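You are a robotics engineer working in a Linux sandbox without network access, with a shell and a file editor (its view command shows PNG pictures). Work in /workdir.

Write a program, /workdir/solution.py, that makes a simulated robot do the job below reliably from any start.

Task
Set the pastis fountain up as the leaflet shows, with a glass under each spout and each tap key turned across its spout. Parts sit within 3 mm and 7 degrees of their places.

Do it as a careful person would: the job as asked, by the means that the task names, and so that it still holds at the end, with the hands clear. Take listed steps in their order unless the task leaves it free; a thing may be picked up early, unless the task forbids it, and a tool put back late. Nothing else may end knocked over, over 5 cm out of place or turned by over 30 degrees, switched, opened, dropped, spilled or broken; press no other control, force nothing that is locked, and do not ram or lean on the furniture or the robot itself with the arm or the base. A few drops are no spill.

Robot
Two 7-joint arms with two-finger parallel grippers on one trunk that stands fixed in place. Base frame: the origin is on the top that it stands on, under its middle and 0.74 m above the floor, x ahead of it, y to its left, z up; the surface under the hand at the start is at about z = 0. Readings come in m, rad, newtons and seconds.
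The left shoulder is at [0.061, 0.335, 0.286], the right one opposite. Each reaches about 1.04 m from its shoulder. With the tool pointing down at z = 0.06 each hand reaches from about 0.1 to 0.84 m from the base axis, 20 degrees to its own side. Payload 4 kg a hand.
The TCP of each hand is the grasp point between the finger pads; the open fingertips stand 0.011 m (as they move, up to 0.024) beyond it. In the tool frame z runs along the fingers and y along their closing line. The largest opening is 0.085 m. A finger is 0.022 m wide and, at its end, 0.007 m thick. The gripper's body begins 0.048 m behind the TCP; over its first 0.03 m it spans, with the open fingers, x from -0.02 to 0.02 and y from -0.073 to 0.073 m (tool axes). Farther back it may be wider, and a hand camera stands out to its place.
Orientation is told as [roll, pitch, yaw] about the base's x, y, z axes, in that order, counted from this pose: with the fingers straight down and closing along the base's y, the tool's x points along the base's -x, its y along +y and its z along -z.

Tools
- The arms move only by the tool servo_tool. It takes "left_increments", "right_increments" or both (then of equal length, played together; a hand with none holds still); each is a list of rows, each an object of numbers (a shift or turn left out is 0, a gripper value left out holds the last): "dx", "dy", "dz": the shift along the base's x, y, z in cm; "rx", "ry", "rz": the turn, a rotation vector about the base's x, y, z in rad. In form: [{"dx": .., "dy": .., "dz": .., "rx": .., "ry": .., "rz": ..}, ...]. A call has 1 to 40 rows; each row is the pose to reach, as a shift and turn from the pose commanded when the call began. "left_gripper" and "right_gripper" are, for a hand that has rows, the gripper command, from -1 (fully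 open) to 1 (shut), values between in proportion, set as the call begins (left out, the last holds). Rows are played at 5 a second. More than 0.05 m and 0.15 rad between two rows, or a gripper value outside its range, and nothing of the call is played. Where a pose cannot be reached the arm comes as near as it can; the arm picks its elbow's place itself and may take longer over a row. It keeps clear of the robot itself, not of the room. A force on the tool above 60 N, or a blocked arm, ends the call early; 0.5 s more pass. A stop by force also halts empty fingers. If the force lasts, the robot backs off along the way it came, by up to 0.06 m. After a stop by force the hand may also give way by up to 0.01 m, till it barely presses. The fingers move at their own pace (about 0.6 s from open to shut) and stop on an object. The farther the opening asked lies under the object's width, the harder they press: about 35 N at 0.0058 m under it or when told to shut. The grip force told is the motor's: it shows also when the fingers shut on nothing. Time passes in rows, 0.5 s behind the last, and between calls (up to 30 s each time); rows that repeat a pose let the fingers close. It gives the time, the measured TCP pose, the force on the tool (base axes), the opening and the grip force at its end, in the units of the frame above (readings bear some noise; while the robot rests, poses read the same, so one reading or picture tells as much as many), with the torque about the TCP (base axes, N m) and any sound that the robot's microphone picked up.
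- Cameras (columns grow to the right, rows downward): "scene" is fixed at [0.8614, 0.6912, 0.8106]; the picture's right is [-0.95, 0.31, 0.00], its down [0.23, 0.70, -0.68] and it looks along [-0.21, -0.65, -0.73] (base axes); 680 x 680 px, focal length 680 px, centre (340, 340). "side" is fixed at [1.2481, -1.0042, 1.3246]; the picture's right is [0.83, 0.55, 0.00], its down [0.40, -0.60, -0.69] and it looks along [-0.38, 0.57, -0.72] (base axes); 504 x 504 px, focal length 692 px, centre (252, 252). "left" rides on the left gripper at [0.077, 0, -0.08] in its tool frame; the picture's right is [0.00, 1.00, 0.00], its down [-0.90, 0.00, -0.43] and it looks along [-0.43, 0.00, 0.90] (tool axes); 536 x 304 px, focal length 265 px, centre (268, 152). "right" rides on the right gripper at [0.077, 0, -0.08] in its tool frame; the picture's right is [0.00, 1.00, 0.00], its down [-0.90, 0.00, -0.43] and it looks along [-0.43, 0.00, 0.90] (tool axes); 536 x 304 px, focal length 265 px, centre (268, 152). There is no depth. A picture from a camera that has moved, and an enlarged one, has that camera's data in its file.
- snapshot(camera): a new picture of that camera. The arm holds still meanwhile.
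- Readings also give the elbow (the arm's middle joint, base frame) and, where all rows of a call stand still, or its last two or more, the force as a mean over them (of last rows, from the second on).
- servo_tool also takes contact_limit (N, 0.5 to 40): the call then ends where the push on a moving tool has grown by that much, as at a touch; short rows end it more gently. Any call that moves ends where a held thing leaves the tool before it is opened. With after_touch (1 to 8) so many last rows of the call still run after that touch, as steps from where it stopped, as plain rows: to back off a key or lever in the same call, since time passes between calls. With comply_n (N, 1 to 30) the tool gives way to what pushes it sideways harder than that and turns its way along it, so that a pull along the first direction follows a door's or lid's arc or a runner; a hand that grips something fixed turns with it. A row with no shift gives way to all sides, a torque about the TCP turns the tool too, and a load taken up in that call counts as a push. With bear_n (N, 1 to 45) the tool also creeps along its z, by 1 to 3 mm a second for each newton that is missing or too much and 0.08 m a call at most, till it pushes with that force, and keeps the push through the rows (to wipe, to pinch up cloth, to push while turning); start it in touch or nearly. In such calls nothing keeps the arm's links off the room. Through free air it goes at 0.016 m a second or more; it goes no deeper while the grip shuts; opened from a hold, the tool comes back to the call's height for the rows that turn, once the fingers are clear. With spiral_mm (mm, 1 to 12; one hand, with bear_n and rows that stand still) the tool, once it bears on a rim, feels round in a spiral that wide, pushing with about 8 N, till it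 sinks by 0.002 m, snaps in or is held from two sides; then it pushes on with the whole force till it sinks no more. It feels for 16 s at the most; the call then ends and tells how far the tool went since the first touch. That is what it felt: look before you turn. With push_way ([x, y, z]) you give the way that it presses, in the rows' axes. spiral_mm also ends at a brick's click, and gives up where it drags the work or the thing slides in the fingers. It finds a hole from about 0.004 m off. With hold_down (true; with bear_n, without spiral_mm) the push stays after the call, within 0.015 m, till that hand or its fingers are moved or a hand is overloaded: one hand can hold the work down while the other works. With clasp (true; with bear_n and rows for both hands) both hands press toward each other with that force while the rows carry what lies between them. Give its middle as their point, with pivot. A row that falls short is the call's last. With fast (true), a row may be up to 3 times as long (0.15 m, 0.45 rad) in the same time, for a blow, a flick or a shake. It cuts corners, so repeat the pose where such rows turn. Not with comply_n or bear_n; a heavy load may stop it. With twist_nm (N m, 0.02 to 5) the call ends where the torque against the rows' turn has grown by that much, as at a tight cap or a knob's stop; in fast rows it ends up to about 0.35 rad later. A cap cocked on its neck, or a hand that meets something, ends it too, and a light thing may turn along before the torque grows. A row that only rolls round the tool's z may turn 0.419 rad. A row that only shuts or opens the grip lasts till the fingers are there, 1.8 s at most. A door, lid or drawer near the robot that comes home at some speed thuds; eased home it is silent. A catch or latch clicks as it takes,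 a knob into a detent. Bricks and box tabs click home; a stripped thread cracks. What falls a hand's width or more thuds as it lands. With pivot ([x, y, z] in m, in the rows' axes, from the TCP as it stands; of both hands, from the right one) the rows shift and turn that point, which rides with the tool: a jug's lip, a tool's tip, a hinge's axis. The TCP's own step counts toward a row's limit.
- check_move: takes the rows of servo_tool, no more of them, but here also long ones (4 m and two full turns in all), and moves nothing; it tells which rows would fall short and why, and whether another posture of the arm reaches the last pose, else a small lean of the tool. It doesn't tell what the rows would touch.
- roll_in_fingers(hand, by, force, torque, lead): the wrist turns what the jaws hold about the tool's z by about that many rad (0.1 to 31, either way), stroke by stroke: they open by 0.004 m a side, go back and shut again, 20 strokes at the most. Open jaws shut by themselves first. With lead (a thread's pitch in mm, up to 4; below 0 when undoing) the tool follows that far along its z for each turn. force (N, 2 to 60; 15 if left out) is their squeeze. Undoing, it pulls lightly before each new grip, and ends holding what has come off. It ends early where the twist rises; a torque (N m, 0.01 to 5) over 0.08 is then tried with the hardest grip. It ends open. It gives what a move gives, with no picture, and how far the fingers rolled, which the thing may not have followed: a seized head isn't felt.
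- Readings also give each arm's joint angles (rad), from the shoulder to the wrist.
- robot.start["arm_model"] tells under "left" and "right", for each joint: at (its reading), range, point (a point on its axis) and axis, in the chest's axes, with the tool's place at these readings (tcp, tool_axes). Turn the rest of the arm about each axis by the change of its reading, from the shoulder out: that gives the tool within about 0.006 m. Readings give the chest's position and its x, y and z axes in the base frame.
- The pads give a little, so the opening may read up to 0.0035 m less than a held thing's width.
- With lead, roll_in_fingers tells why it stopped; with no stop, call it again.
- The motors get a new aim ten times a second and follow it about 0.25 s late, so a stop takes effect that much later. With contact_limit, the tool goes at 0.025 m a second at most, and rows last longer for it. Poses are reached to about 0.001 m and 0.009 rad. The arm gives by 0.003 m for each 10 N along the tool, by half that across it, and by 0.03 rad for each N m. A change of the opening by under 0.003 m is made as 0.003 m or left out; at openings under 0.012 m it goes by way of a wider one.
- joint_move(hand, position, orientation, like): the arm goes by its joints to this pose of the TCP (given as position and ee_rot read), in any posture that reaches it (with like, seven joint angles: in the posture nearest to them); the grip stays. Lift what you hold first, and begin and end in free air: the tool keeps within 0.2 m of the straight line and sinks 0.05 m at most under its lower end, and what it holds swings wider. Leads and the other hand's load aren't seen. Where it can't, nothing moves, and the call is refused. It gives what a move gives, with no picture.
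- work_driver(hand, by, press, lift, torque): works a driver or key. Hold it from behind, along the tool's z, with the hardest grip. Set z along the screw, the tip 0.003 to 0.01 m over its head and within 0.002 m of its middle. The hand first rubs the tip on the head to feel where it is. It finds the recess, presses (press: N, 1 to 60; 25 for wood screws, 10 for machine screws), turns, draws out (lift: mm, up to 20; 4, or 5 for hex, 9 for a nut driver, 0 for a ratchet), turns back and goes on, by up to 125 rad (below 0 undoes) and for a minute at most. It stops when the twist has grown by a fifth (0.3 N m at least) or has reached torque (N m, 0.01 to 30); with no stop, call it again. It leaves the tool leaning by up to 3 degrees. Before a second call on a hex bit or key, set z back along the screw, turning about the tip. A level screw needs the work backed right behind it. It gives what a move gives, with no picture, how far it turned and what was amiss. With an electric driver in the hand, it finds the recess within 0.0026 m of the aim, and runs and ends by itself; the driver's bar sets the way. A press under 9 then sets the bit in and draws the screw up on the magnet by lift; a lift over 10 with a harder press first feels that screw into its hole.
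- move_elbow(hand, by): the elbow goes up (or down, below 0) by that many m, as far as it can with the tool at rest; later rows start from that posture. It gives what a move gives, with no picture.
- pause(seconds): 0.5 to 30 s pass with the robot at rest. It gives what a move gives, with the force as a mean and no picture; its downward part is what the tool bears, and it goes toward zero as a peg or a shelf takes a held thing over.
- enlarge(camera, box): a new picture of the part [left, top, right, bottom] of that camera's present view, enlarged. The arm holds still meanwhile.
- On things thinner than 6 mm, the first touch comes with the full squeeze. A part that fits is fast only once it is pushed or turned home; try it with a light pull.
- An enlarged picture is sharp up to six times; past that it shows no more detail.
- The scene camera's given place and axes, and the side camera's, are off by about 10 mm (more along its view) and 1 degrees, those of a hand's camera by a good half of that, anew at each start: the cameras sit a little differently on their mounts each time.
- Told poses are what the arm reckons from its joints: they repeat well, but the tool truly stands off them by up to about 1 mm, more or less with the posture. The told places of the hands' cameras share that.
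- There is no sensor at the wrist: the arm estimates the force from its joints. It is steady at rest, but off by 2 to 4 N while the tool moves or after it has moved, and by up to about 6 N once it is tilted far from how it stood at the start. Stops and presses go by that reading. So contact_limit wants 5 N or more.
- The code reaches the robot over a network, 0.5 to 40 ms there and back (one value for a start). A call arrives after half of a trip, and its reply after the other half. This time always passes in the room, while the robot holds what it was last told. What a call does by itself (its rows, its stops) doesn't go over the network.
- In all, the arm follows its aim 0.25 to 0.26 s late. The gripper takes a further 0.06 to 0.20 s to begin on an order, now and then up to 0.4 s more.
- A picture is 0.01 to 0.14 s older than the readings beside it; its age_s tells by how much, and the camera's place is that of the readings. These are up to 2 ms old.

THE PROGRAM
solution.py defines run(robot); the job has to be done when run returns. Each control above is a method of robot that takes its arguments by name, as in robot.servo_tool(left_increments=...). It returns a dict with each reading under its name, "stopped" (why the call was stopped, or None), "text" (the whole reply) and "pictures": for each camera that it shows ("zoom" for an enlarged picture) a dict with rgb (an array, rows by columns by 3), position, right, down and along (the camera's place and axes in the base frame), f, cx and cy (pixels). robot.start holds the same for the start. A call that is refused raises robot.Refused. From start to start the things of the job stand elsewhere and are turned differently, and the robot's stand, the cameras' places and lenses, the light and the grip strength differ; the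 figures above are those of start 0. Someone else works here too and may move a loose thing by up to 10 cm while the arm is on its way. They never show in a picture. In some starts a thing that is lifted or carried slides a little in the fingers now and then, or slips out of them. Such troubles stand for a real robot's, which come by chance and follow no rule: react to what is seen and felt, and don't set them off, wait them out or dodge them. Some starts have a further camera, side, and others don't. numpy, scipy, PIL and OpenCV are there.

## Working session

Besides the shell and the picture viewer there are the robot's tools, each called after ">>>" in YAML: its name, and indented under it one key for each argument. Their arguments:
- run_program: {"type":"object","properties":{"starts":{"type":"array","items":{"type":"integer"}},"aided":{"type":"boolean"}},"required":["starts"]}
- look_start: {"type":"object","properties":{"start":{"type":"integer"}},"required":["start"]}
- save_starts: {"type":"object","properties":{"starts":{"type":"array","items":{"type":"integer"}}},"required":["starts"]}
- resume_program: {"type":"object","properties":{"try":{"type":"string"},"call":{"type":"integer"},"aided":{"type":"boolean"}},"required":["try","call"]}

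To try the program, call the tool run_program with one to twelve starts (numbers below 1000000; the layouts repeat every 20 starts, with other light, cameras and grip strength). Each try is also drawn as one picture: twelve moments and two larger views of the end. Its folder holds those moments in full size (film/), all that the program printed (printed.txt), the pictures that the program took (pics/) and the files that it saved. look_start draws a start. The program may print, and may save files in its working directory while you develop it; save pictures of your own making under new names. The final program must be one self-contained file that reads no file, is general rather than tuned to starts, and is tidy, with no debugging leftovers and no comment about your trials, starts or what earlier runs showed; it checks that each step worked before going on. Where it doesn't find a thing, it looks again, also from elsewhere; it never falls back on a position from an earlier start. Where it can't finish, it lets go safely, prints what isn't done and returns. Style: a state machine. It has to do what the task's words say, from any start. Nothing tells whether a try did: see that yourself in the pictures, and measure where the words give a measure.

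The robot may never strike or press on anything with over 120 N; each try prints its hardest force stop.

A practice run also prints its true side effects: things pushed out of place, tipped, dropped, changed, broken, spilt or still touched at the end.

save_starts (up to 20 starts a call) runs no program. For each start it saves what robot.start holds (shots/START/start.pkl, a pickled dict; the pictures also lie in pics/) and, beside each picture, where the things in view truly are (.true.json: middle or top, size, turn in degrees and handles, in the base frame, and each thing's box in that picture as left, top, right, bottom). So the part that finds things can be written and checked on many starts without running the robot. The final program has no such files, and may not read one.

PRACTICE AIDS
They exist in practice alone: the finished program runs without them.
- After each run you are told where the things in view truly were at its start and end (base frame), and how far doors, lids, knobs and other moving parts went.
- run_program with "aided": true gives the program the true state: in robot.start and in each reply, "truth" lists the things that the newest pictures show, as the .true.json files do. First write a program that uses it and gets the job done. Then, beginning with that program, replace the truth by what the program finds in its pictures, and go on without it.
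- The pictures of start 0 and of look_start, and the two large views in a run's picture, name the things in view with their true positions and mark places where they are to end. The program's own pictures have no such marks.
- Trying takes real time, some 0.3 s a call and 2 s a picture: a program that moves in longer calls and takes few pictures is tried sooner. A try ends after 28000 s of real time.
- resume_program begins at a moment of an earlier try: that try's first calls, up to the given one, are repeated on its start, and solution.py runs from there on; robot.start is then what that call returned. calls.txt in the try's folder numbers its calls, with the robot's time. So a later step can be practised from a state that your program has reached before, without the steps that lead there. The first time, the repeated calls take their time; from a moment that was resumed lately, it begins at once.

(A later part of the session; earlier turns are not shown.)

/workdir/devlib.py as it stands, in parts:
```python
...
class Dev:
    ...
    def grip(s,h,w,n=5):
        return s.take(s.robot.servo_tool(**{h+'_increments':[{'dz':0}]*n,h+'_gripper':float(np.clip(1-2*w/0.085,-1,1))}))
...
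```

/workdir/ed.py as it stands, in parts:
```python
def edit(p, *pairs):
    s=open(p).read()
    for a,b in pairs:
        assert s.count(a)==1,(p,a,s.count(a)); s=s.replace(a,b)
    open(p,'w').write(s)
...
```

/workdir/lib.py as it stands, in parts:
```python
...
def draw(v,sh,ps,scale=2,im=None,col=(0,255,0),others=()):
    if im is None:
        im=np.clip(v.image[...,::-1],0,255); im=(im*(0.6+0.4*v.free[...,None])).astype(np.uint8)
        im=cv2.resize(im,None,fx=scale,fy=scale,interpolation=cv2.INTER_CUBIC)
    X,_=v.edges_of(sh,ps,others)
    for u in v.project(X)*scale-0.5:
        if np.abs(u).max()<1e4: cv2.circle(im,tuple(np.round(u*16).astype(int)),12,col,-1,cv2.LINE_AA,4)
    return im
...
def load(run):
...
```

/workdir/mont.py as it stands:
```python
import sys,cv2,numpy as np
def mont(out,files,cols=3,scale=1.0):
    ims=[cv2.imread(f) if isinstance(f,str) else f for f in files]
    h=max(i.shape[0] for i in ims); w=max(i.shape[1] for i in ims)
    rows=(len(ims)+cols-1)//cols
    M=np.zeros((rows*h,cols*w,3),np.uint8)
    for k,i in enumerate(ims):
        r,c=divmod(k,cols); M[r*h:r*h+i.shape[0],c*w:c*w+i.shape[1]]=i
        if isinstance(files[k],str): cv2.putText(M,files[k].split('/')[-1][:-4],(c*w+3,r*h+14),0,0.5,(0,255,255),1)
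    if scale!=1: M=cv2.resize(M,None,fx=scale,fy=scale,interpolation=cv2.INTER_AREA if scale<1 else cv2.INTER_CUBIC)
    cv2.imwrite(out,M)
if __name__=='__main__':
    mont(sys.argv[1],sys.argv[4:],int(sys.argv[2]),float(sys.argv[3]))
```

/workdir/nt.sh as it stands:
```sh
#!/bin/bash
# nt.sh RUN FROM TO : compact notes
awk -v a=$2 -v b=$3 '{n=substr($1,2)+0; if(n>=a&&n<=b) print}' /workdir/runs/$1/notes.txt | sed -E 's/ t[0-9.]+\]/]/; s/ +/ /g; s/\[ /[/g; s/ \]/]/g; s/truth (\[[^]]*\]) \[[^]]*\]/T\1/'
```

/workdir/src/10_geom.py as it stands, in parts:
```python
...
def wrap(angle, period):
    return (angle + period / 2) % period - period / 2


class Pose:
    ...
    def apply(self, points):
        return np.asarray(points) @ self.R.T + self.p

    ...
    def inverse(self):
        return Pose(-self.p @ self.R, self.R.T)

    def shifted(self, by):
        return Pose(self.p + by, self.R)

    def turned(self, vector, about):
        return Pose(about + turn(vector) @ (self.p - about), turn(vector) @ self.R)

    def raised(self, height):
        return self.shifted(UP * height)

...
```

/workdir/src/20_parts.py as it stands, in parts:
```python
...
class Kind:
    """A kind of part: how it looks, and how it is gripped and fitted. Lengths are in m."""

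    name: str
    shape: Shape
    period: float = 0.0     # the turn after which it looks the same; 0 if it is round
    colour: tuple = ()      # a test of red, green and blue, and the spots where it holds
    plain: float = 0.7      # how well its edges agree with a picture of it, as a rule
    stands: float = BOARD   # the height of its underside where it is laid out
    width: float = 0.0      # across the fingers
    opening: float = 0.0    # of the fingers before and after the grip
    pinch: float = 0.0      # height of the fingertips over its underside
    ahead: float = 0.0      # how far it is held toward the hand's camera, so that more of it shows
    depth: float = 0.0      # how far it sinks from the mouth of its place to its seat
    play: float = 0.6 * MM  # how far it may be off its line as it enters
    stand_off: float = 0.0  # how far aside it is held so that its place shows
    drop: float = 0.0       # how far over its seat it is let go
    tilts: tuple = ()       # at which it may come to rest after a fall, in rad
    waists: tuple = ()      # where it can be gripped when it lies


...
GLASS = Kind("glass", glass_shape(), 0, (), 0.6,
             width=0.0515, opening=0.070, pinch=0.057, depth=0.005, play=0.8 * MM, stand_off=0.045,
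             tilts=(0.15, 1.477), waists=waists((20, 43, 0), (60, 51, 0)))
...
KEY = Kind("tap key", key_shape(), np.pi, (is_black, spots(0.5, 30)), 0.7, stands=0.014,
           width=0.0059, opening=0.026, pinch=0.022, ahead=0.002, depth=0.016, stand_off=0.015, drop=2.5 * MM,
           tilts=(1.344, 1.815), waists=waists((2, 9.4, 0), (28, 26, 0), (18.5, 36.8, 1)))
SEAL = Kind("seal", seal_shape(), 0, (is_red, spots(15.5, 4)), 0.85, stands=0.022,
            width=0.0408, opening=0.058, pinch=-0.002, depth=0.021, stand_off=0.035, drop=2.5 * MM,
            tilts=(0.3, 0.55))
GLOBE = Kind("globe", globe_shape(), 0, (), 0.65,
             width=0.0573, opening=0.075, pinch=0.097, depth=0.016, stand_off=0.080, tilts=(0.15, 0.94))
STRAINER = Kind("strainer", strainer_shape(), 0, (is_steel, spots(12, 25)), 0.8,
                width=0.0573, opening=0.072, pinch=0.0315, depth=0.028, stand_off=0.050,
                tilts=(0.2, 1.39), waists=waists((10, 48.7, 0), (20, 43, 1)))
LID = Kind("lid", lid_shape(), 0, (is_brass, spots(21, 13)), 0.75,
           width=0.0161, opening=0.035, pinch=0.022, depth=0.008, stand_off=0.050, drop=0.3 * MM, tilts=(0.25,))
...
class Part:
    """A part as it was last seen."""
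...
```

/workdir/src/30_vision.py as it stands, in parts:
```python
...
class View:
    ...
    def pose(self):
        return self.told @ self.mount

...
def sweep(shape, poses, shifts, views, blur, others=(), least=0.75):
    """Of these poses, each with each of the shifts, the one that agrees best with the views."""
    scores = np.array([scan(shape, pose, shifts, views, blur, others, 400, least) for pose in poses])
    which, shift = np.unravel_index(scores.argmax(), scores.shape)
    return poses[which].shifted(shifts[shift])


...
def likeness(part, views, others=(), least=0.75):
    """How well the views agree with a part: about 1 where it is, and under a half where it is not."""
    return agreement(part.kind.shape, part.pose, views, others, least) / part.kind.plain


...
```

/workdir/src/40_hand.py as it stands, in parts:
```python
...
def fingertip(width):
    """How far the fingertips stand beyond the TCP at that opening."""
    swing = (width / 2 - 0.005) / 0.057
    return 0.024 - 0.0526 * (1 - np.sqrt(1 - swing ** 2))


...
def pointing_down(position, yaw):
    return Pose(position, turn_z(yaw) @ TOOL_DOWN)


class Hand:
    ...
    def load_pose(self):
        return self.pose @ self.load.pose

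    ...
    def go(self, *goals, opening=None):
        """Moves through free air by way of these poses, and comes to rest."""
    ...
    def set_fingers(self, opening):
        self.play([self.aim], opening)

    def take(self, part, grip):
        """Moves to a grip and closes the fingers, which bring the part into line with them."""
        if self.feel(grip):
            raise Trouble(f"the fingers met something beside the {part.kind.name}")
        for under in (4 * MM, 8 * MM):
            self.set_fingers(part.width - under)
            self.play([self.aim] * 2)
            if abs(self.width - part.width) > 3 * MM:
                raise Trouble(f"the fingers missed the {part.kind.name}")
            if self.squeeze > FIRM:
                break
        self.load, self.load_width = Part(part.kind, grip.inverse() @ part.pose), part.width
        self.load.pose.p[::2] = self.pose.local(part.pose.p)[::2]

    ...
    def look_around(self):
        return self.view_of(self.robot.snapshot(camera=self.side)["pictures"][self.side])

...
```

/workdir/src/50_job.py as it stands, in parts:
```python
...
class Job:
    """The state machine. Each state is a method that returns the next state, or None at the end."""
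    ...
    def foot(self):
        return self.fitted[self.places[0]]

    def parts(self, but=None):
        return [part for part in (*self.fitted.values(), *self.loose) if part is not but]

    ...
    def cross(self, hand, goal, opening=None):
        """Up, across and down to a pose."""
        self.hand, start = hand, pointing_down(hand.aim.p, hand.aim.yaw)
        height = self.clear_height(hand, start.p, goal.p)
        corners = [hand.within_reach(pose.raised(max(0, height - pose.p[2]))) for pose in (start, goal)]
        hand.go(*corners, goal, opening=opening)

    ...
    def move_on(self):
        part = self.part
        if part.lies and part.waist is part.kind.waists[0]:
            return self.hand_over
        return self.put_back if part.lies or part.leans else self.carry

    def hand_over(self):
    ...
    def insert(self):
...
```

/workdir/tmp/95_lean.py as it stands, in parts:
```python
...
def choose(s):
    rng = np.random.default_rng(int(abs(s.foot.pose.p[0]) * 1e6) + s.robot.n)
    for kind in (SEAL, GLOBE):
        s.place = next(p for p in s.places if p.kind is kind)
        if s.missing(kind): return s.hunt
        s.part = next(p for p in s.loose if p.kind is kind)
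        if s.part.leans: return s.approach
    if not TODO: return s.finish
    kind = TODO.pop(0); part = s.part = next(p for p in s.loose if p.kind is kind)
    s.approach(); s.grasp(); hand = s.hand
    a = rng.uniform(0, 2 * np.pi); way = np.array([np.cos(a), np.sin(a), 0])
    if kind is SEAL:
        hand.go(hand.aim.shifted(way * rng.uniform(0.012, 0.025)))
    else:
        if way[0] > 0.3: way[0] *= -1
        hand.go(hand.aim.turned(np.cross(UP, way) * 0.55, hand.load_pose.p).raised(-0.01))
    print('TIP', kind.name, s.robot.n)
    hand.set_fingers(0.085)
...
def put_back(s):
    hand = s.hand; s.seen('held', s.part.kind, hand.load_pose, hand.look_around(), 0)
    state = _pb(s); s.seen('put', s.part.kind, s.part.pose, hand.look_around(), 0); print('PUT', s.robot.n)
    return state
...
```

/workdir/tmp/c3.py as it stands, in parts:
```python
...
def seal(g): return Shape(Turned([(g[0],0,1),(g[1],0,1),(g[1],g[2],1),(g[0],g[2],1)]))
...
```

View /workdir/runs/025_start3/probe.png

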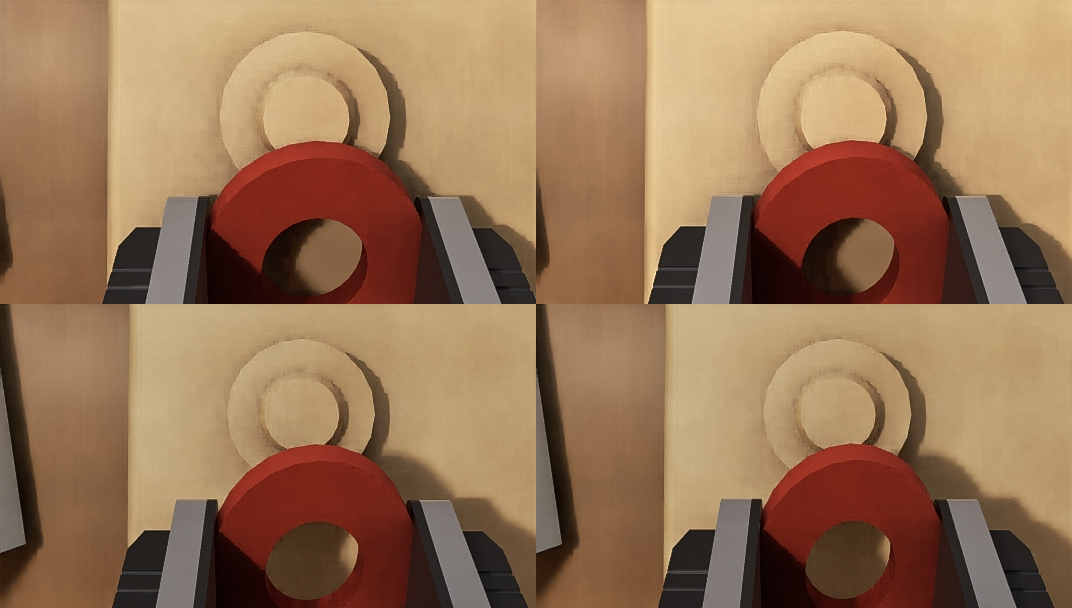

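```bash
cd /workdir && cat > tmp/soft.py <<'E'
import sys; sys.path.insert(0,'/workdir')
from lib import *
import collections
rows=[]
for d in sorted(glob.glob('runs/0[012]*_*')):
    if not os.path.exists(d+'/trace.pkl'): continue
    T=pickle.load(open(d+'/trace.pkl','rb')); seal=None; prev=1
    for n,name,r in T:
        for t in r.get('truth') or []:
            if t['name']=='red seal': seal=t
        if 'right_width' in r and seal:
            w=r['right_width']; p=np.array(r['right_position'])
            if prev>0.05 and 0.03<w<0.044 and np.linalg.norm(p-seal['centre'])<0.03:
                rel=wrap(np.degrees(r['right_ee_rot'][2])+90-seal['yaw'],180)
                rows.append((round(rel),round(w*1000,1),round(r['right_grasp_force']),round((p[2]-seal['centre'][2])*1000),round(seal['centre'][2]*1000),seal['tilt'],d[5:8]+d[14:]))
            prev=w
seen=set()
for r in sorted(rows):
    k=(r[0]//3,round(r[1]),r[3]//2,r[4])
    if k not in seen: seen.add(k); print(*r,end=' | ')
E
python3 tmp/soft.py
```

```text
-90 37.5 3 21 25 31 0240 | -90 37.7 4 19 23 24 0243 | -89 37.2 4 21 25 30 0240 | -88 36.9 17 22 25 31 0240 | -88 37.5 4 21 24 29 0240 | -87 37.2 5 17 24 29 0240 | -82 38.5 4 20 23 24 0243 | -81 38.5 4 20 23 24 0243 | -79 38.7 4 15 23 24 0243 | -79 38.7 4 18 23 24 0243 | -73 42.0 16 20 25 2 01229 | -70 38.7 4 16 23 25 0243 | -70 42.0 11 21 25 1 00912 | -69 41.9 12 21 25 0 00914 | -68 34.4 6 22 26 5 01943 | -68 36.4 3 21 26 9 01943 | -68 42.0 13 17 25 1 02238 | -67 42.0 17 18 25 0 02043 | -66 35.2 9 23 25 3 01943 | -66 38.4 2 21 16 3 02043 | -66 38.4 13 19 15 0 02043 | -66 39.2 6 20 15 0 02043 | -66 39.6 4 18 15 0 02043 | -66 41.5 12 21 25 1 01122 | -65 41.6 12 19 25 1 01941 | -64 38.4 0 22 15 0 02043 | -64 38.8 4 22 25 4 01943 | -64 41.6 12 17 25 0 01941 |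 -63 41.6 17 17 25 0 01941 | -48 41.1 20 17 25 1 0234 | -46 41.2 10 18 25 1 0236 | -45 41.1 14 17 25 0 0233 | -44 41.6 24 17 25 0 0235 | -22 41.6 16 3 136 0 02238 | -12 38.8 6 21 15 23 0244 | -8 38.4 6 23 20 28 0244 | -7 38.1 8 23 21 28 0244 | -6 35.4 32 22 21 28 0244 | -6 38.1 8 22 21 28 0244 | -5 38.4 7 21 22 28 0244 | -5 38.8 6 20 22 28 0244 | -4 39.4 10 15 22 28 0244 | -3 42.0 14 18 136 0 02238 | 68 42.0 18 16 136 0 02243 | 87 40.3 17 17 25 31 0240 | 90 36.9 9 18 23 23 0243 | 90 38.5 2 15 23 24 0243 | 
```

```bash
cd /workdir && ./nt.sh 024_start4 198 240 | cut -c1-150; python3 - <<'E'
from lib import *
L=[l for l in load('024_start4') if l['call']>198]
ims=[np.clip(v.image[...,::-1],0,255).astype(np.uint8) for l in L if l['tag']=='survey' for v in l['views']][:2]
l=[l for l in L if l['tag']=='study'][0]
ims+=[draw(v,GLOBE.shape,l['pose'],1,others=l['others']) for v in l['views']]
mont('tmp/m.png',ims,2,0.9)
E
```

```text
[198] recover at [0.4338 0.2525 0.1272] 0.0853 0.0
[207] study globe 0.31 [0.3462 0.3305 0.0167] -177.8 t78.6 T[0.516, 0.175, 0.051] -10.0 70 err [-169.8 209.4 -23.4]
[215] study globe 0.21 [0.4785 0.4734 0.0017] -177.9 t55.3 T[0.516, 0.175, 0.051] -10.0 70 err [-32.7 343.3 -17.9]
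[224] study globe 0.28 [0.7472 -0.1357 0.0297] 88.1 t65.2 T[0.516, 0.175, 0.051] -10.0 70 err [281.1 -310.7 1.7]
[233] study globe 0.49 [0.5144 0.1263 0.0176] 178.7 t61.3 T[0.516, 0.175, 0.051] -10.0 70 err [-0.7 -0.5 -7.]
[237] study globe 0.28 [0.6141 0.184 0.036] -178.2 t70.7 T[0.516, 0.175, 0.051] -10.0 70 err [112.1 59. 3.2]
[237] recover at [0.6211 0.2335 0.2083] 0.0853 0.0
```

View /workdir/tmp/m.png

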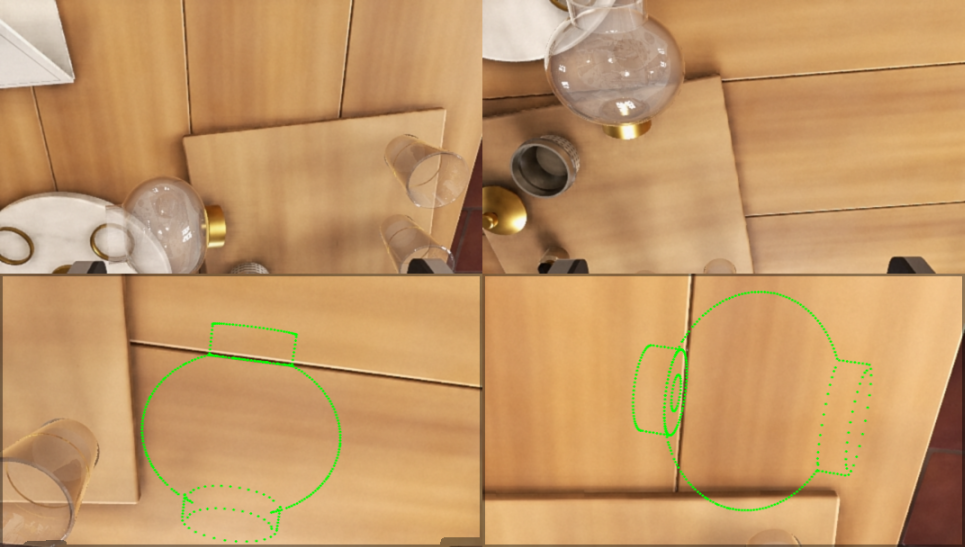

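```bash
cd /workdir && python3 - <<'E'
from ed import *
edit('src/20_parts.py',
("stand_off=0.080, tilts=(0.15, 0.94))","stand_off=0.080,\n             tilts=(0.15, 0.66, 0.94, 1.22))"),
("    opening: float = 0.0    # of the fingers before and after the grip\n","    give: float = 0.0       # how far it may squash between them\n    opening: float = 0.0    # of the fingers before and after the grip\n"),
("""width=0.0408, opening=0.058, pinch=-0.002, depth=0.021, stand_off=0.035, drop=2.5 * MM,
""","""width=0.0408, give=0.005, opening=0.058, pinch=-0.002, depth=0.021, stand_off=0.035, drop=2.5 * MM,
"""))
edit('src/40_hand.py',
("            if abs(self.width - part.width) > 3 * MM:\n","            if not -3 * MM - part.kind.give < self.width - part.width < 3 * MM:\n"),
("Part(part.kind, grip.inverse() @ part.pose), part.width\n","Part(part.kind, grip.inverse() @ part.pose), self.width\n"))
edit('src/50_job.py',
("""        return self.put_back if part.lies or part.leans else self.carry
""","""        return self.put_back if part.lies else self.let_hang if part.leans else self.carry

    def let_hang(self):
        \"\"\"Lifts a part that was leaning clear of the table, and finds how far it has swung between the pads.\"\"\"
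        hand, kind = self.hand, self.part.kind
        hand.go(pointing_down(hand.aim.p, hand.aim.yaw).raised(0.02))
        pads, view = hand.pose.apply(UP * (fingertip(hand.width) - 4 * MM)), hand.look_around()
        poses = [hand.load_pose.turned(hand.pose.R[:, 1] * angle, pads) for angle in np.arange(-0.8, 0.8, 0.03)]
        shifts = np.array(box(np.arange(-6, 7), [0], np.arange(-6, 7))) * MM @ hand.pose.R.T
        hand.load.pose = hand.pose.inverse() @ sweep(kind.shape, poses, shifts, [view], MM, (), 0.3)
        self.seen("hang", kind, hand.load_pose, view, likeness(Part(kind, hand.load_pose), [view], (), 0.3))
        return self.put_back
"""))
edit('tmp/95_lean.py',("hand = s.hand; s.seen('held', s.part.kind, hand.load_pose, hand.look_around(), 0)","hand = s.hand"))
E
cat > tmp/96_flat.py <<'E'

# dev: stem, crown, then a seal that leans on its peg, then the globe after being tipped over
BUDGET = 600
_leaflet = leaflet
def leaflet(): return [p for p in _leaflet() if p.kind not in (GLASS, KEY, STRAINER, LID)]
_missing = Job.missing
def missing(s, kind):
    if kind in (GLASS, KEY, STRAINER, LID): return sum(p.kind is kind for p in s.parts()) < (4 if kind in (GLASS, KEY) else 1)
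    return _missing(s, kind)
Job.missing = missing
TODO = [SEAL, GLOBE]
_carry = Job.carry
def carry(s):
    hand, kind = s.hand, s.part.kind
    if kind in TODO:
        TODO.remove(kind)
        rng = np.random.default_rng(int(abs(s.foot.pose.p[0]) * 1e6) + s.robot.n)
        a = rng.uniform(0, 2 * np.pi); way = np.array([np.cos(a), np.sin(a), 0])
        if kind is SEAL:
            hand.go(hand.aim.shifted(way * rng.uniform(0.012, 0.025)))
        else:
            if way[0] > 0.3: way[0] *= -1
            hand.go(hand.aim.turned(np.cross(UP, way) * 0.55, hand.load_pose.p).raised(-0.01))
        print('TIP', kind.name, s.robot.n)
        hand.set_fingers(0.085)
    return _carry(s)
carry.__name__ = 'carry'
Job.carry = carry
E
./build.sh tmp/96_flat.py
```

```text
1618 solution.py
```

>>> run_program:
  starts: [0,3,4,9]
  aided: true

```text
start 0: the program ran to its end; ended at 519 s after 281 calls; force stops 0; side effects: none; picture: runs/026_start0/film.png
truly, at the start (base frame, m): fountain foot middle [0.583, 0.046, 0.021], turned 81.0 degrees; fountain stem middle [0.698, -0.144, 0.063], turned 90.0 degrees; pastis glass middle [0.507, 0.435, 0.049], turned 86.0 degrees; pastis glass middle [0.698, -0.322, 0.049], turned 90.0 degrees; pastis glass middle [0.698, -0.232, 0.049], turned 90.0 degrees; pastis glass middle [0.596, 0.429, 0.049], turned 86.0 degrees; tap crown middle [0.555, -0.182, 0.035], turned 90.0 degrees; tap key middle [0.716, 0.425, 0.033], turned 86.0 degrees; tap key middle [0.615, -0.317, 0.033], turned 90.0 degrees; tap key middle [0.555, -0.317, 0.033], turned 90.0 degrees; tap key middle [0.682, 0.367, 0.033], turned 86.0 degrees; red seal middle [0.485, -0.307, 0.025], turned 90.0 degrees; glass globe middle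 [0.522, 0.299, 0.067], turned 86.0 degrees; ice strainer middle [0.631, 0.256, 0.033], turned 86.0 degrees; fountain lid middle [0.712, 0.294, 0.03], turned 86.0 degrees; fountain leaflet middle [0.302, -0.111, 0.133], turned 91.0 degrees
truly, at the end (base frame, m): fountain foot middle [0.583, 0.046, 0.021], turned 81.0 degrees; fountain stem middle [0.583, 0.046, 0.071], turned 81.0 degrees; pastis glass middle [0.507, 0.435, 0.049], turned 86.0 degrees; pastis glass middle [0.699, -0.322, 0.049], turned 90.0 degrees; pastis glass middle [0.699, -0.232, 0.049], turned 90.0 degrees; pastis glass middle [0.596, 0.429, 0.049], turned 86.0 degrees; tap crown middle [0.583, 0.046, 0.131], turned 81.0 degrees; tap key middle [0.716, 0.425, 0.033], turned 86.0 degrees; tap key middle [0.616, -0.317, 0.033], turned 90.0 degrees; tap key middle [0.556, -0.317, 0.033], turned 90.0 degrees; tap key middle [0.682, 0.367, 0.033], turned 86.0 degrees; red seal middle [0.511, -0.156, 0.015], turned -176.0 degrees; glass globe middle [0.522, 0.299, 0.067], turned 86.0 degrees; ice strainer middle [0.631, 0.256, 0.033], turned 86.0 degrees; fountain lid middle [0.712, 0.294, 0.03], turned 86.0 degrees; dark fountain parts board middle [0.605, 0.338, 0.015], turned 86.0 degrees
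TIP seal 96
carry: the seal has left the fingers
   at call 97
   |115| stopped in row 2 (right hand): the held thing left the tool; the commanded pose is now the measured one
   |117| stopped in row 1 (right hand): the held thing left the tool; the commanded pose is now the measured one
   |133| stopped in row 3 (right hand): the held thing left the tool; the commanded pose is now the measured one
grasp: the seal has left the fingers
   at call 133
   |152| stopped in row 2 (right hand): the held thing left the tool; the commanded pose is now the measured one
grasp: the right hand did not get there: stopped in row 2 (right hand): the held thing left the tool; the commanded pose is now the measured one
   at call 152
   |160| stopped in row 17 (right hand): the force on the tool changed by as much as was asked; the commanded pose now lies on the row's line, as far along as the tool got
insert: the seal does not go in
   at call 160
line_up: the seal slid in the fingers
   at call 167
   |170| stopped in row 10 (right hand): the force on the tool changed by as much as was asked; the commanded pose now lies on the row's line, as far along as the tool got
   |187| stopped in row 3 (right hand): the held thing left the tool; the commanded pose is now the measured one
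grasp: the right hand did not get there: stopped in row 3 (right hand): the held thing left the tool; the commanded pose is now the measured one
   at call 187
   |195| stopped in row 12 (right hand): the force on the tool changed by as much as was asked; the commanded pose now lies on the row's line, as far along as the tool got
insert: the seal does not go in
   at call 195
line_up: the seal slid in the fingers
   at call 202
line_up: the seal slid in the fingers
   at call 230
line_up: the seal slid in the fingers
   at call 237
   |245| stopped in row 15 (right hand): the force on the tool changed by as much as was asked; the commanded pose now lies on the row's line, as far along as the tool got
insert: the seal does not go in
   at call 245
   |262| stopped in row 1 (right hand): the held thing left the tool; the commanded pose is now the measured one
   |275| stopped in row 12 (right hand): the force on the tool changed by as much as was asked; the commanded pose now lies on the row's line, as far along as the tool got
insert: the seal does not go in
   at call 275
Not done: seal, globe

start 3: the program ran to its end; ended at 559 s after 317 calls; force stops 0; side effects: none; picture: runs/026_start3/film.png
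truly, at the start (base frame, m): fountain foot middle [0.577, 0.043, 0.021], turned 86.0 degrees; fountain stem middle [0.69, -0.145, 0.063], turned 90.0 degrees; pastis glass middle [0.444, 0.436, 0.049], turned 90.0 degrees; pastis glass middle [0.69, -0.323, 0.049], turned 90.0 degrees; pastis glass middle [0.69, -0.233, 0.049], turned 90.0 degrees; pastis glass middle [0.534, 0.436, 0.049], turned 90.0 degrees; tap crown middle [0.547, -0.183, 0.035], turned 90.0 degrees; tap key middle [0.654, 0.44, 0.033], turned 90.0 degrees; tap key middle [0.607, -0.318, 0.033], turned 90.0 degrees; tap key middle [0.547, -0.318, 0.033], turned 90.0 degrees; tap key middle [0.624, 0.381, 0.033], turned 90.0 degrees; red seal middle [0.477, -0.308, 0.025], turned 90.0 degrees; glass globe middle [0.469, 0.301, 0.067], turned 90.0 degrees; ice strainer middle [0.58, 0.266, 0.033], turned 90.0 degrees; fountain lid middle [0.659, 0.309, 0.03], turned 90.0 degrees; fountain leaflet middle [0.294, -0.144, 0.133], turned 98.0 degrees
truly, at the end (base frame, m): fountain foot middle [0.577, 0.043, 0.021], turned 86.0 degrees; fountain stem middle [0.576, 0.043, 0.071], turned 86.0 degrees; pastis glass middle [0.444, 0.436, 0.049], turned 90.0 degrees; pastis glass middle [0.691, -0.323, 0.049], turned 90.0 degrees; pastis glass middle [0.691, -0.233, 0.049], turned 90.0 degrees; pastis glass middle [0.534, 0.436, 0.049], turned 90.0 degrees; tap crown middle [0.577, 0.042, 0.131], turned 86.0 degrees; tap key middle [0.654, 0.44, 0.033], turned 90.0 degrees; tap key middle [0.608, -0.318, 0.033], turned 90.0 degrees; tap key middle [0.548, -0.317, 0.033], turned 90.0 degrees; tap key middle [0.624, 0.381, 0.033], turned 90.0 degrees; red seal middle [0.502, -0.153, 0.015],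 turned -32.0 degrees; glass globe middle [0.469, 0.301, 0.067], turned 90.0 degrees; ice strainer middle [0.58, 0.266, 0.033], turned 90.0 degrees; fountain lid middle [0.659, 0.309, 0.03], turned 90.0 degrees; dark fountain parts board middle [0.549, 0.346, 0.015], turned 90.0 degrees
TIP seal 98
carry: the seal has left the fingers
   at call 99
line_up: the seal slid in the fingers
   at call 146
line_up: the seal slid in the fingers
   at call 161
line_up: the seal slid in the fingers
   at call 169
   |187| stopped in row 2 (right hand): the held thing left the tool; the commanded pose is now the measured one
   |198| stopped in row 12 (right hand): the force on the tool changed by as much as was asked; the commanded pose now lies on the row's line, as far along as the tool got
insert: the seal does not go in
   at call 198
insert: the seal does not go in
   at call 206
line_up: the seal slid in the fingers
   at call 214
   |237| stopped in row 3 (right hand): the held thing left the tool; the commanded pose is now the measured one
grasp: the seal has left the fingers
   at call 237
   |256| stopped in row 2 (right hand): the held thing left the tool; the commanded pose is now the measured one
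   |265| stopped in row 12 (right hand): the force on the tool changed by as much as was asked; the commanded pose now lies on the row's line, as far along as the tool got
insert: the seal does not go in
   at call 265
line_up: the seal slid in the fingers
   at call 272
   |283| stopped in row 16 (right hand): the force on the tool changed by as much as was asked; the commanded pose now lies on the row's line, as far along as the tool got
insert: the seal does not go in
   at call 283
line_up: the seal slid in the fingers
   at call 311
Not done: seal, globe

start 4: the program ran to its end; ended at 500 s after 283 calls; force stops 0; side effects: none; picture: runs/026_start4/film.png
truly, at the start (base frame, m): fountain foot middle [0.609, 0.053, 0.021], turned 92.0 degrees; fountain stem middle [0.687, -0.153, 0.063], turned 93.0 degrees; pastis glass middle [0.449, 0.414, 0.049], turned 96.0 degrees; pastis glass middle [0.696, -0.331, 0.049], turned 93.0 degrees; pastis glass middle [0.692, -0.241, 0.049], turned 93.0 degrees; pastis glass middle [0.539, 0.424, 0.049], turned 96.0 degrees; tap crown middle [0.546, -0.198, 0.035], turned 93.0 degrees; tap key middle [0.658, 0.441, 0.033], turned 96.0 degrees; tap key middle [0.613, -0.33, 0.033], turned 93.0 degrees; tap key middle [0.553, -0.333, 0.033], turned 93.0 degrees; tap key middle [0.634, 0.379, 0.033], turned 96.0 degrees; red seal middle [0.483, -0.327, 0.025], turned 93.0 degrees; glass globe middle [0.489, 0.283, 0.067], turned 96.0 degrees; ice strainer middle [0.604, 0.26, 0.033], turned 96.0 degrees; fountain lid middle [0.677, 0.312, 0.03], turned 96.0 degrees; fountain leaflet middle [0.299, -0.123, 0.133], turned 94.0 degrees
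truly, at the end (base frame, m): fountain foot middle [0.609, 0.053, 0.021], turned 92.0 degrees; fountain stem middle [0.609, 0.053, 0.071], turned 92.0 degrees; pastis glass middle [0.449, 0.414, 0.049], turned 96.0 degrees; pastis glass middle [0.697, -0.331, 0.049], turned 93.0 degrees; pastis glass middle [0.692, -0.241, 0.049], turned 93.0 degrees; pastis glass middle [0.539, 0.424, 0.049], turned 96.0 degrees; tap crown middle [0.609, 0.054, 0.131], turned 92.0 degrees; tap key middle [0.658, 0.441, 0.033], turned 96.0 degrees; tap key middle [0.614, -0.33, 0.033], turned 93.0 degrees; tap key middle [0.554, -0.333, 0.033], turned 93.0 degrees; tap key middle [0.634, 0.379, 0.033], turned 96.0 degrees; red seal middle [0.53, -0.168, 0.015], turned -139.0 degrees; glass globe middle [0.489, 0.283, 0.067], turned 96.0 degrees; ice strainer middle [0.604, 0.26, 0.033], turned 96.0 degrees; fountain lid middle [0.677, 0.312, 0.03], turned 96.0 degrees; dark fountain parts board middle [0.563, 0.336, 0.015], turned 96.0 degrees
TIP seal 101
carry: the seal has left the fingers
   at call 102
line_up: the seal slid in the fingers
   at call 148
line_up: the seal slid in the fingers
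   at call 155
line_up: the seal slid in the fingers
   at call 162
grasp: the fingers missed the seal
   at call 180
   |201| stopped in row 13 (right hand): the force on the tool changed by as much as was asked; the commanded pose now lies on the row's line, as far along as the tool got
insert: the seal does not go in
   at call 201
line_up: the seal slid in the fingers
   at call 208
line_up: the seal slid in the fingers
   at call 215
   |235| stopped in row 2 (right hand): the held thing left the tool; the commanded pose is now the measured one
grasp: the seal has left the fingers
   at call 235
   |252| stopped in row 2 (right hand): the held thing left the tool; the commanded pose is now the measured one
line_up: the seal slid in the fingers
   at call 262
line_up: the seal slid in the fingers
   at call 269
   |277| stopped in row 16 (right hand): the force on the tool changed by as much as was asked; the commanded pose now lies on the row's line, as far along as the tool got
insert: the seal does not go in
   at call 277
Not done: seal, globe

start 9: the program ran to its end; ended at 536 s after 300 calls; force stops 0; side effects: none; picture: runs/026_start9/film.png
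truly, at the start (base frame, m): fountain foot middle [0.568, 0.049, 0.021], turned 87.0 degrees; fountain stem middle [0.687, -0.133, 0.063], turned 95.0 degrees; pastis glass middle [0.502, 0.431, 0.049], turned 87.0 degrees; pastis glass middle [0.702, -0.311, 0.049], turned 95.0 degrees; pastis glass middle [0.695, -0.221, 0.049], turned 95.0 degrees; pastis glass middle [0.592, 0.427, 0.049], turned 87.0 degrees; tap crown middle [0.548, -0.183, 0.035], turned 95.0 degrees; tap key middle [0.712, 0.426, 0.033], turned 87.0 degrees; tap key middle [0.619, -0.312, 0.033], turned 95.0 degrees; tap key middle [0.559, -0.317, 0.033], turned 95.0 degrees; tap key middle [0.679, 0.367, 0.033], turned 87.0 degrees; red seal middle [0.488, -0.313, 0.025], turned 95.0 degrees; glass globe middle [0.52, 0.295, 0.067], turned 87.0 degrees; ice strainer middle [0.63, 0.255, 0.033], turned 87.0 degrees; fountain lid middle [0.71, 0.295, 0.03], turned 87.0 degrees; fountain leaflet middle [0.295, -0.163, 0.133], turned 96.0 degrees
truly, at the end (base frame, m): fountain foot middle [0.568, 0.049, 0.021], turned 87.0 degrees; fountain stem middle [0.568, 0.049, 0.071], turned 87.0 degrees; pastis glass middle [0.502, 0.431, 0.049], turned 87.0 degrees; pastis glass middle [0.702, -0.311, 0.049], turned 95.0 degrees; pastis glass middle [0.695, -0.221, 0.049], turned 95.0 degrees; pastis glass middle [0.592, 0.427, 0.049], turned 87.0 degrees; tap crown middle [0.568, 0.049, 0.131], turned 87.0 degrees; tap key middle [0.712, 0.426, 0.033], turned 87.0 degrees; tap key middle [0.619, -0.312, 0.033], turned 95.0 degrees; tap key middle [0.559, -0.317, 0.033], turned 95.0 degrees; tap key middle [0.679, 0.367, 0.033], turned 87.0 degrees; red seal middle [0.494, -0.155, 0.015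], turned -139.0 degrees; glass globe middle [0.52, 0.295, 0.067], turned 87.0 degrees; ice strainer middle [0.63, 0.255, 0.033], turned 87.0 degrees; fountain lid middle [0.71, 0.295, 0.03], turned 87.0 degrees; dark fountain parts board middle [0.602, 0.336, 0.015], turned 87.0 degrees
TIP seal 102
carry: the seal has left the fingers
   at call 103
line_up: the seal slid in the fingers
   at call 149
   |157| stopped in row 14 (right hand): the force on the tool changed by as much as was asked; the commanded pose now lies on the row's line, as far along as the tool got
insert: the seal does not go in
   at call 157
   |166| stopped in row 14 (right hand): the force on the tool changed by as much as was asked; the commanded pose now lies on the row's line, as far along as the tool got
insert: the seal does not go in
   at call 166
   |195| stopped in row 12 (right hand): the force on the tool changed by as much as was asked; the commanded pose now lies on the row's line, as far along as the tool got
insert: the seal does not go in
   at call 195
   |204| stopped in row 14 (right hand): the force on the tool changed by as much as was asked; the commanded pose now lies on the row's line, as far along as the tool got
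insert: the seal does not go in
   at call 204
   |214| stopped in row 14 (right hand): the force on the tool changed by as much as was asked; the commanded pose now lies on the row's line, as far along as the tool got
insert: the seal does not go in
   at call 214
   |234| stopped in row 2 (right hand): the held thing left the tool; the commanded pose is now the measured one
grasp: the seal has left the fingers
   at call 234
   |262| stopped in row 13 (right hand): the force on the tool changed by as much as was asked; the commanded pose now lies on the row's line, as far along as the tool got
insert: the seal does not go in
   at call 262
   |270| stopped in row 14 (right hand): the force on the tool changed by as much as was asked; the commanded pose now lies on the row's line, as far along as the tool got
insert: the seal does not go in
   at call 270
line_up: the seal slid in the fingers
   at call 277
   |297| stopped in row 3 (right hand): the held thing left the tool; the commanded pose is now the measured one
grasp: the seal has left the fingers
   at call 297
Not done: seal, globe
```

```bash
cd /workdir && ./nt.sh 026_start9 138 200 | cut -c1-170 | grep -v "check\|sight\|examine"; python3 - <<'E'
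from lib import *
T=pickle.load(open('runs/026_start9/trace.pkl','rb'))
print([(n,round(r['right_position'][2]*1000,1),round(r['right_width']*1000,1),r['right_grasp_force']) for n,_,r in T if 136<=n<=160 and 'right_width' in r])
L=[l for l in load('026_start9') if l['tag']=='load' and l['kind'] is SEAL and l['call']>138]
mont('tmp/m.png',[draw(l['views'][0],SEAL.shape,l['pose'],1) for l in L[:6]],2,0.85); print([l['call'] for l in L[:6]])
E
```

```text
[141] load seal 0.59 [0.5013 -0.167 0.012] -0.1 t0.2 moved [1.15 0.85 -0.03] [0.2 0.1 0.] T[0.5, -0.167, 0.014] -140.0 0 err [1.3 0. 0.5]
[146] load seal 0.58 [0.57 0.0435 0.1602] -0.2 t5.4 moved [1.39 -5.07 -7.17] [-4.1 -3.4 0.] T[0.567, 0.048, 0.17] -140.0 0 err [2.9 -4.3 -7.3]
[149] load seal 0.68 [0.5685 0.0474 0.1527] -0.1 t0.3 moved [-0.44 -1.35 -2.14] [0.1 0. -0.] T[0.567, 0.053, 0.165] -140.0 5 err [1.5 -5.6 -9.8]
[149] recover at [0.5683 0.0512 0.186] 0.0355 9.2
[154] load seal 0.65 [0.5689 0.047 0.1662] -0.1 t0.2 moved [-0.16 -1.26 -2.23] [0.1 0. -0.] T[0.567, 0.052, 0.178] -140.0 5 err [1.9 -5. -9.3]
[156] load seal 0.63 [0.5687 0.0497 0.157] -0.1 t0.2 moved [-0.12 0.93 1.48] [0. -0. -0.] T[0.567, 0.054, 0.168] -140.0 5 err [1.7 -4.3 -8.5]
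[157] insert [0.2671 -0.6455 12.4123]
[157] recover at [0.5684 0.0519 0.1784] 0.0355 10.4
[162] load seal 0.67 [0.5684 0.0502 0.1705] -0.1 t0.1 moved [-0.25 0.92 1.58] [-0. -0.1 -0.] T[0.567, 0.055, 0.181] -140.0 5 err [1.4 -4.8 -8.]
[165] load seal 0.69 [0.5691 0.0481 0.155] -0.1 t0.2 moved [-0.18 -0.36 -0.46] [0. -0.1 -0.] T[0.567, 0.053, 0.166] -140.0 5 err [2.1 -4.9 -8.5]
[166] insert [0.5494 0.5491 13.6528]
[166] recover at [0.5686 0.0523 0.1781] 0.0355 8.9
[187] load seal 0.56 [0.498 -0.1636 0.012] -0.1 t0.6 moved [-0.28 -0.06 -0.04] [0.5 0.3 0.] T[0.498, -0.164, 0.014] -140.0 0 err [-0. 0.4 0.5]
[192] load seal 0.61 [0.5715 0.0444 0.1606] 0.2 t5.0 moved [2.79 -4.57 -7.22] [-4.1 -3.4 0.] T[0.569, 0.049, 0.17] -139.0 0 err [2.3 -4.4 -6.9]
[194] load seal 0.63 [0.569 0.0482 0.1538] -0.1 t0.4 moved [-0.14 -0.43 -0.91] [-0. 0.1 0.] T[0.567, 0.053, 0.165] -140.0 5 err [2. -4.8 -8.7]
[195] insert [0.468 -0.5305 14.6984]
[195] recover at [0.5685 0.0513 0.1783] 0.0355 9.6
[200] load seal 0.63 [0.5683 0.0477 0.1666] 0.2 t0.4 moved [-0.32 -1.23 -1.95] [0. -0.1 -0.] T[0.566, 0.053, 0.178] -139.0 5 err [2.3 -5.3 -8.9]
[(136, 31.9, 58.1, 0.1), (137, 35.1, 37.7, 5.7), (138, 35.1, 37.7, 6.0), (139, 35.4, 34.4, 15.9), (140, 35.4, 35.2, 18.1), (142, 57.3, 35.5, 9.0), (143, 196.8, 35.5, 9.6), (145, 190.8, 35.5, 9.4), (147, 186.4, 35.5, 9.3), (148, 186.0, 35.5, 9.2), (150, 226.2, 35.5, 9.2), (151, 206.2, 35.5, 9.5), (153, 199.3, 35.5, 9.3), (155, 188.6, 35.5, 9.2), (157, 178.4, 35.5, 10.4), (158, 218.5, 35.5, 9.5), (159, 207.9, 35.5, 8.9)]
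[141, 146, 149, 154, 156, 162]
```

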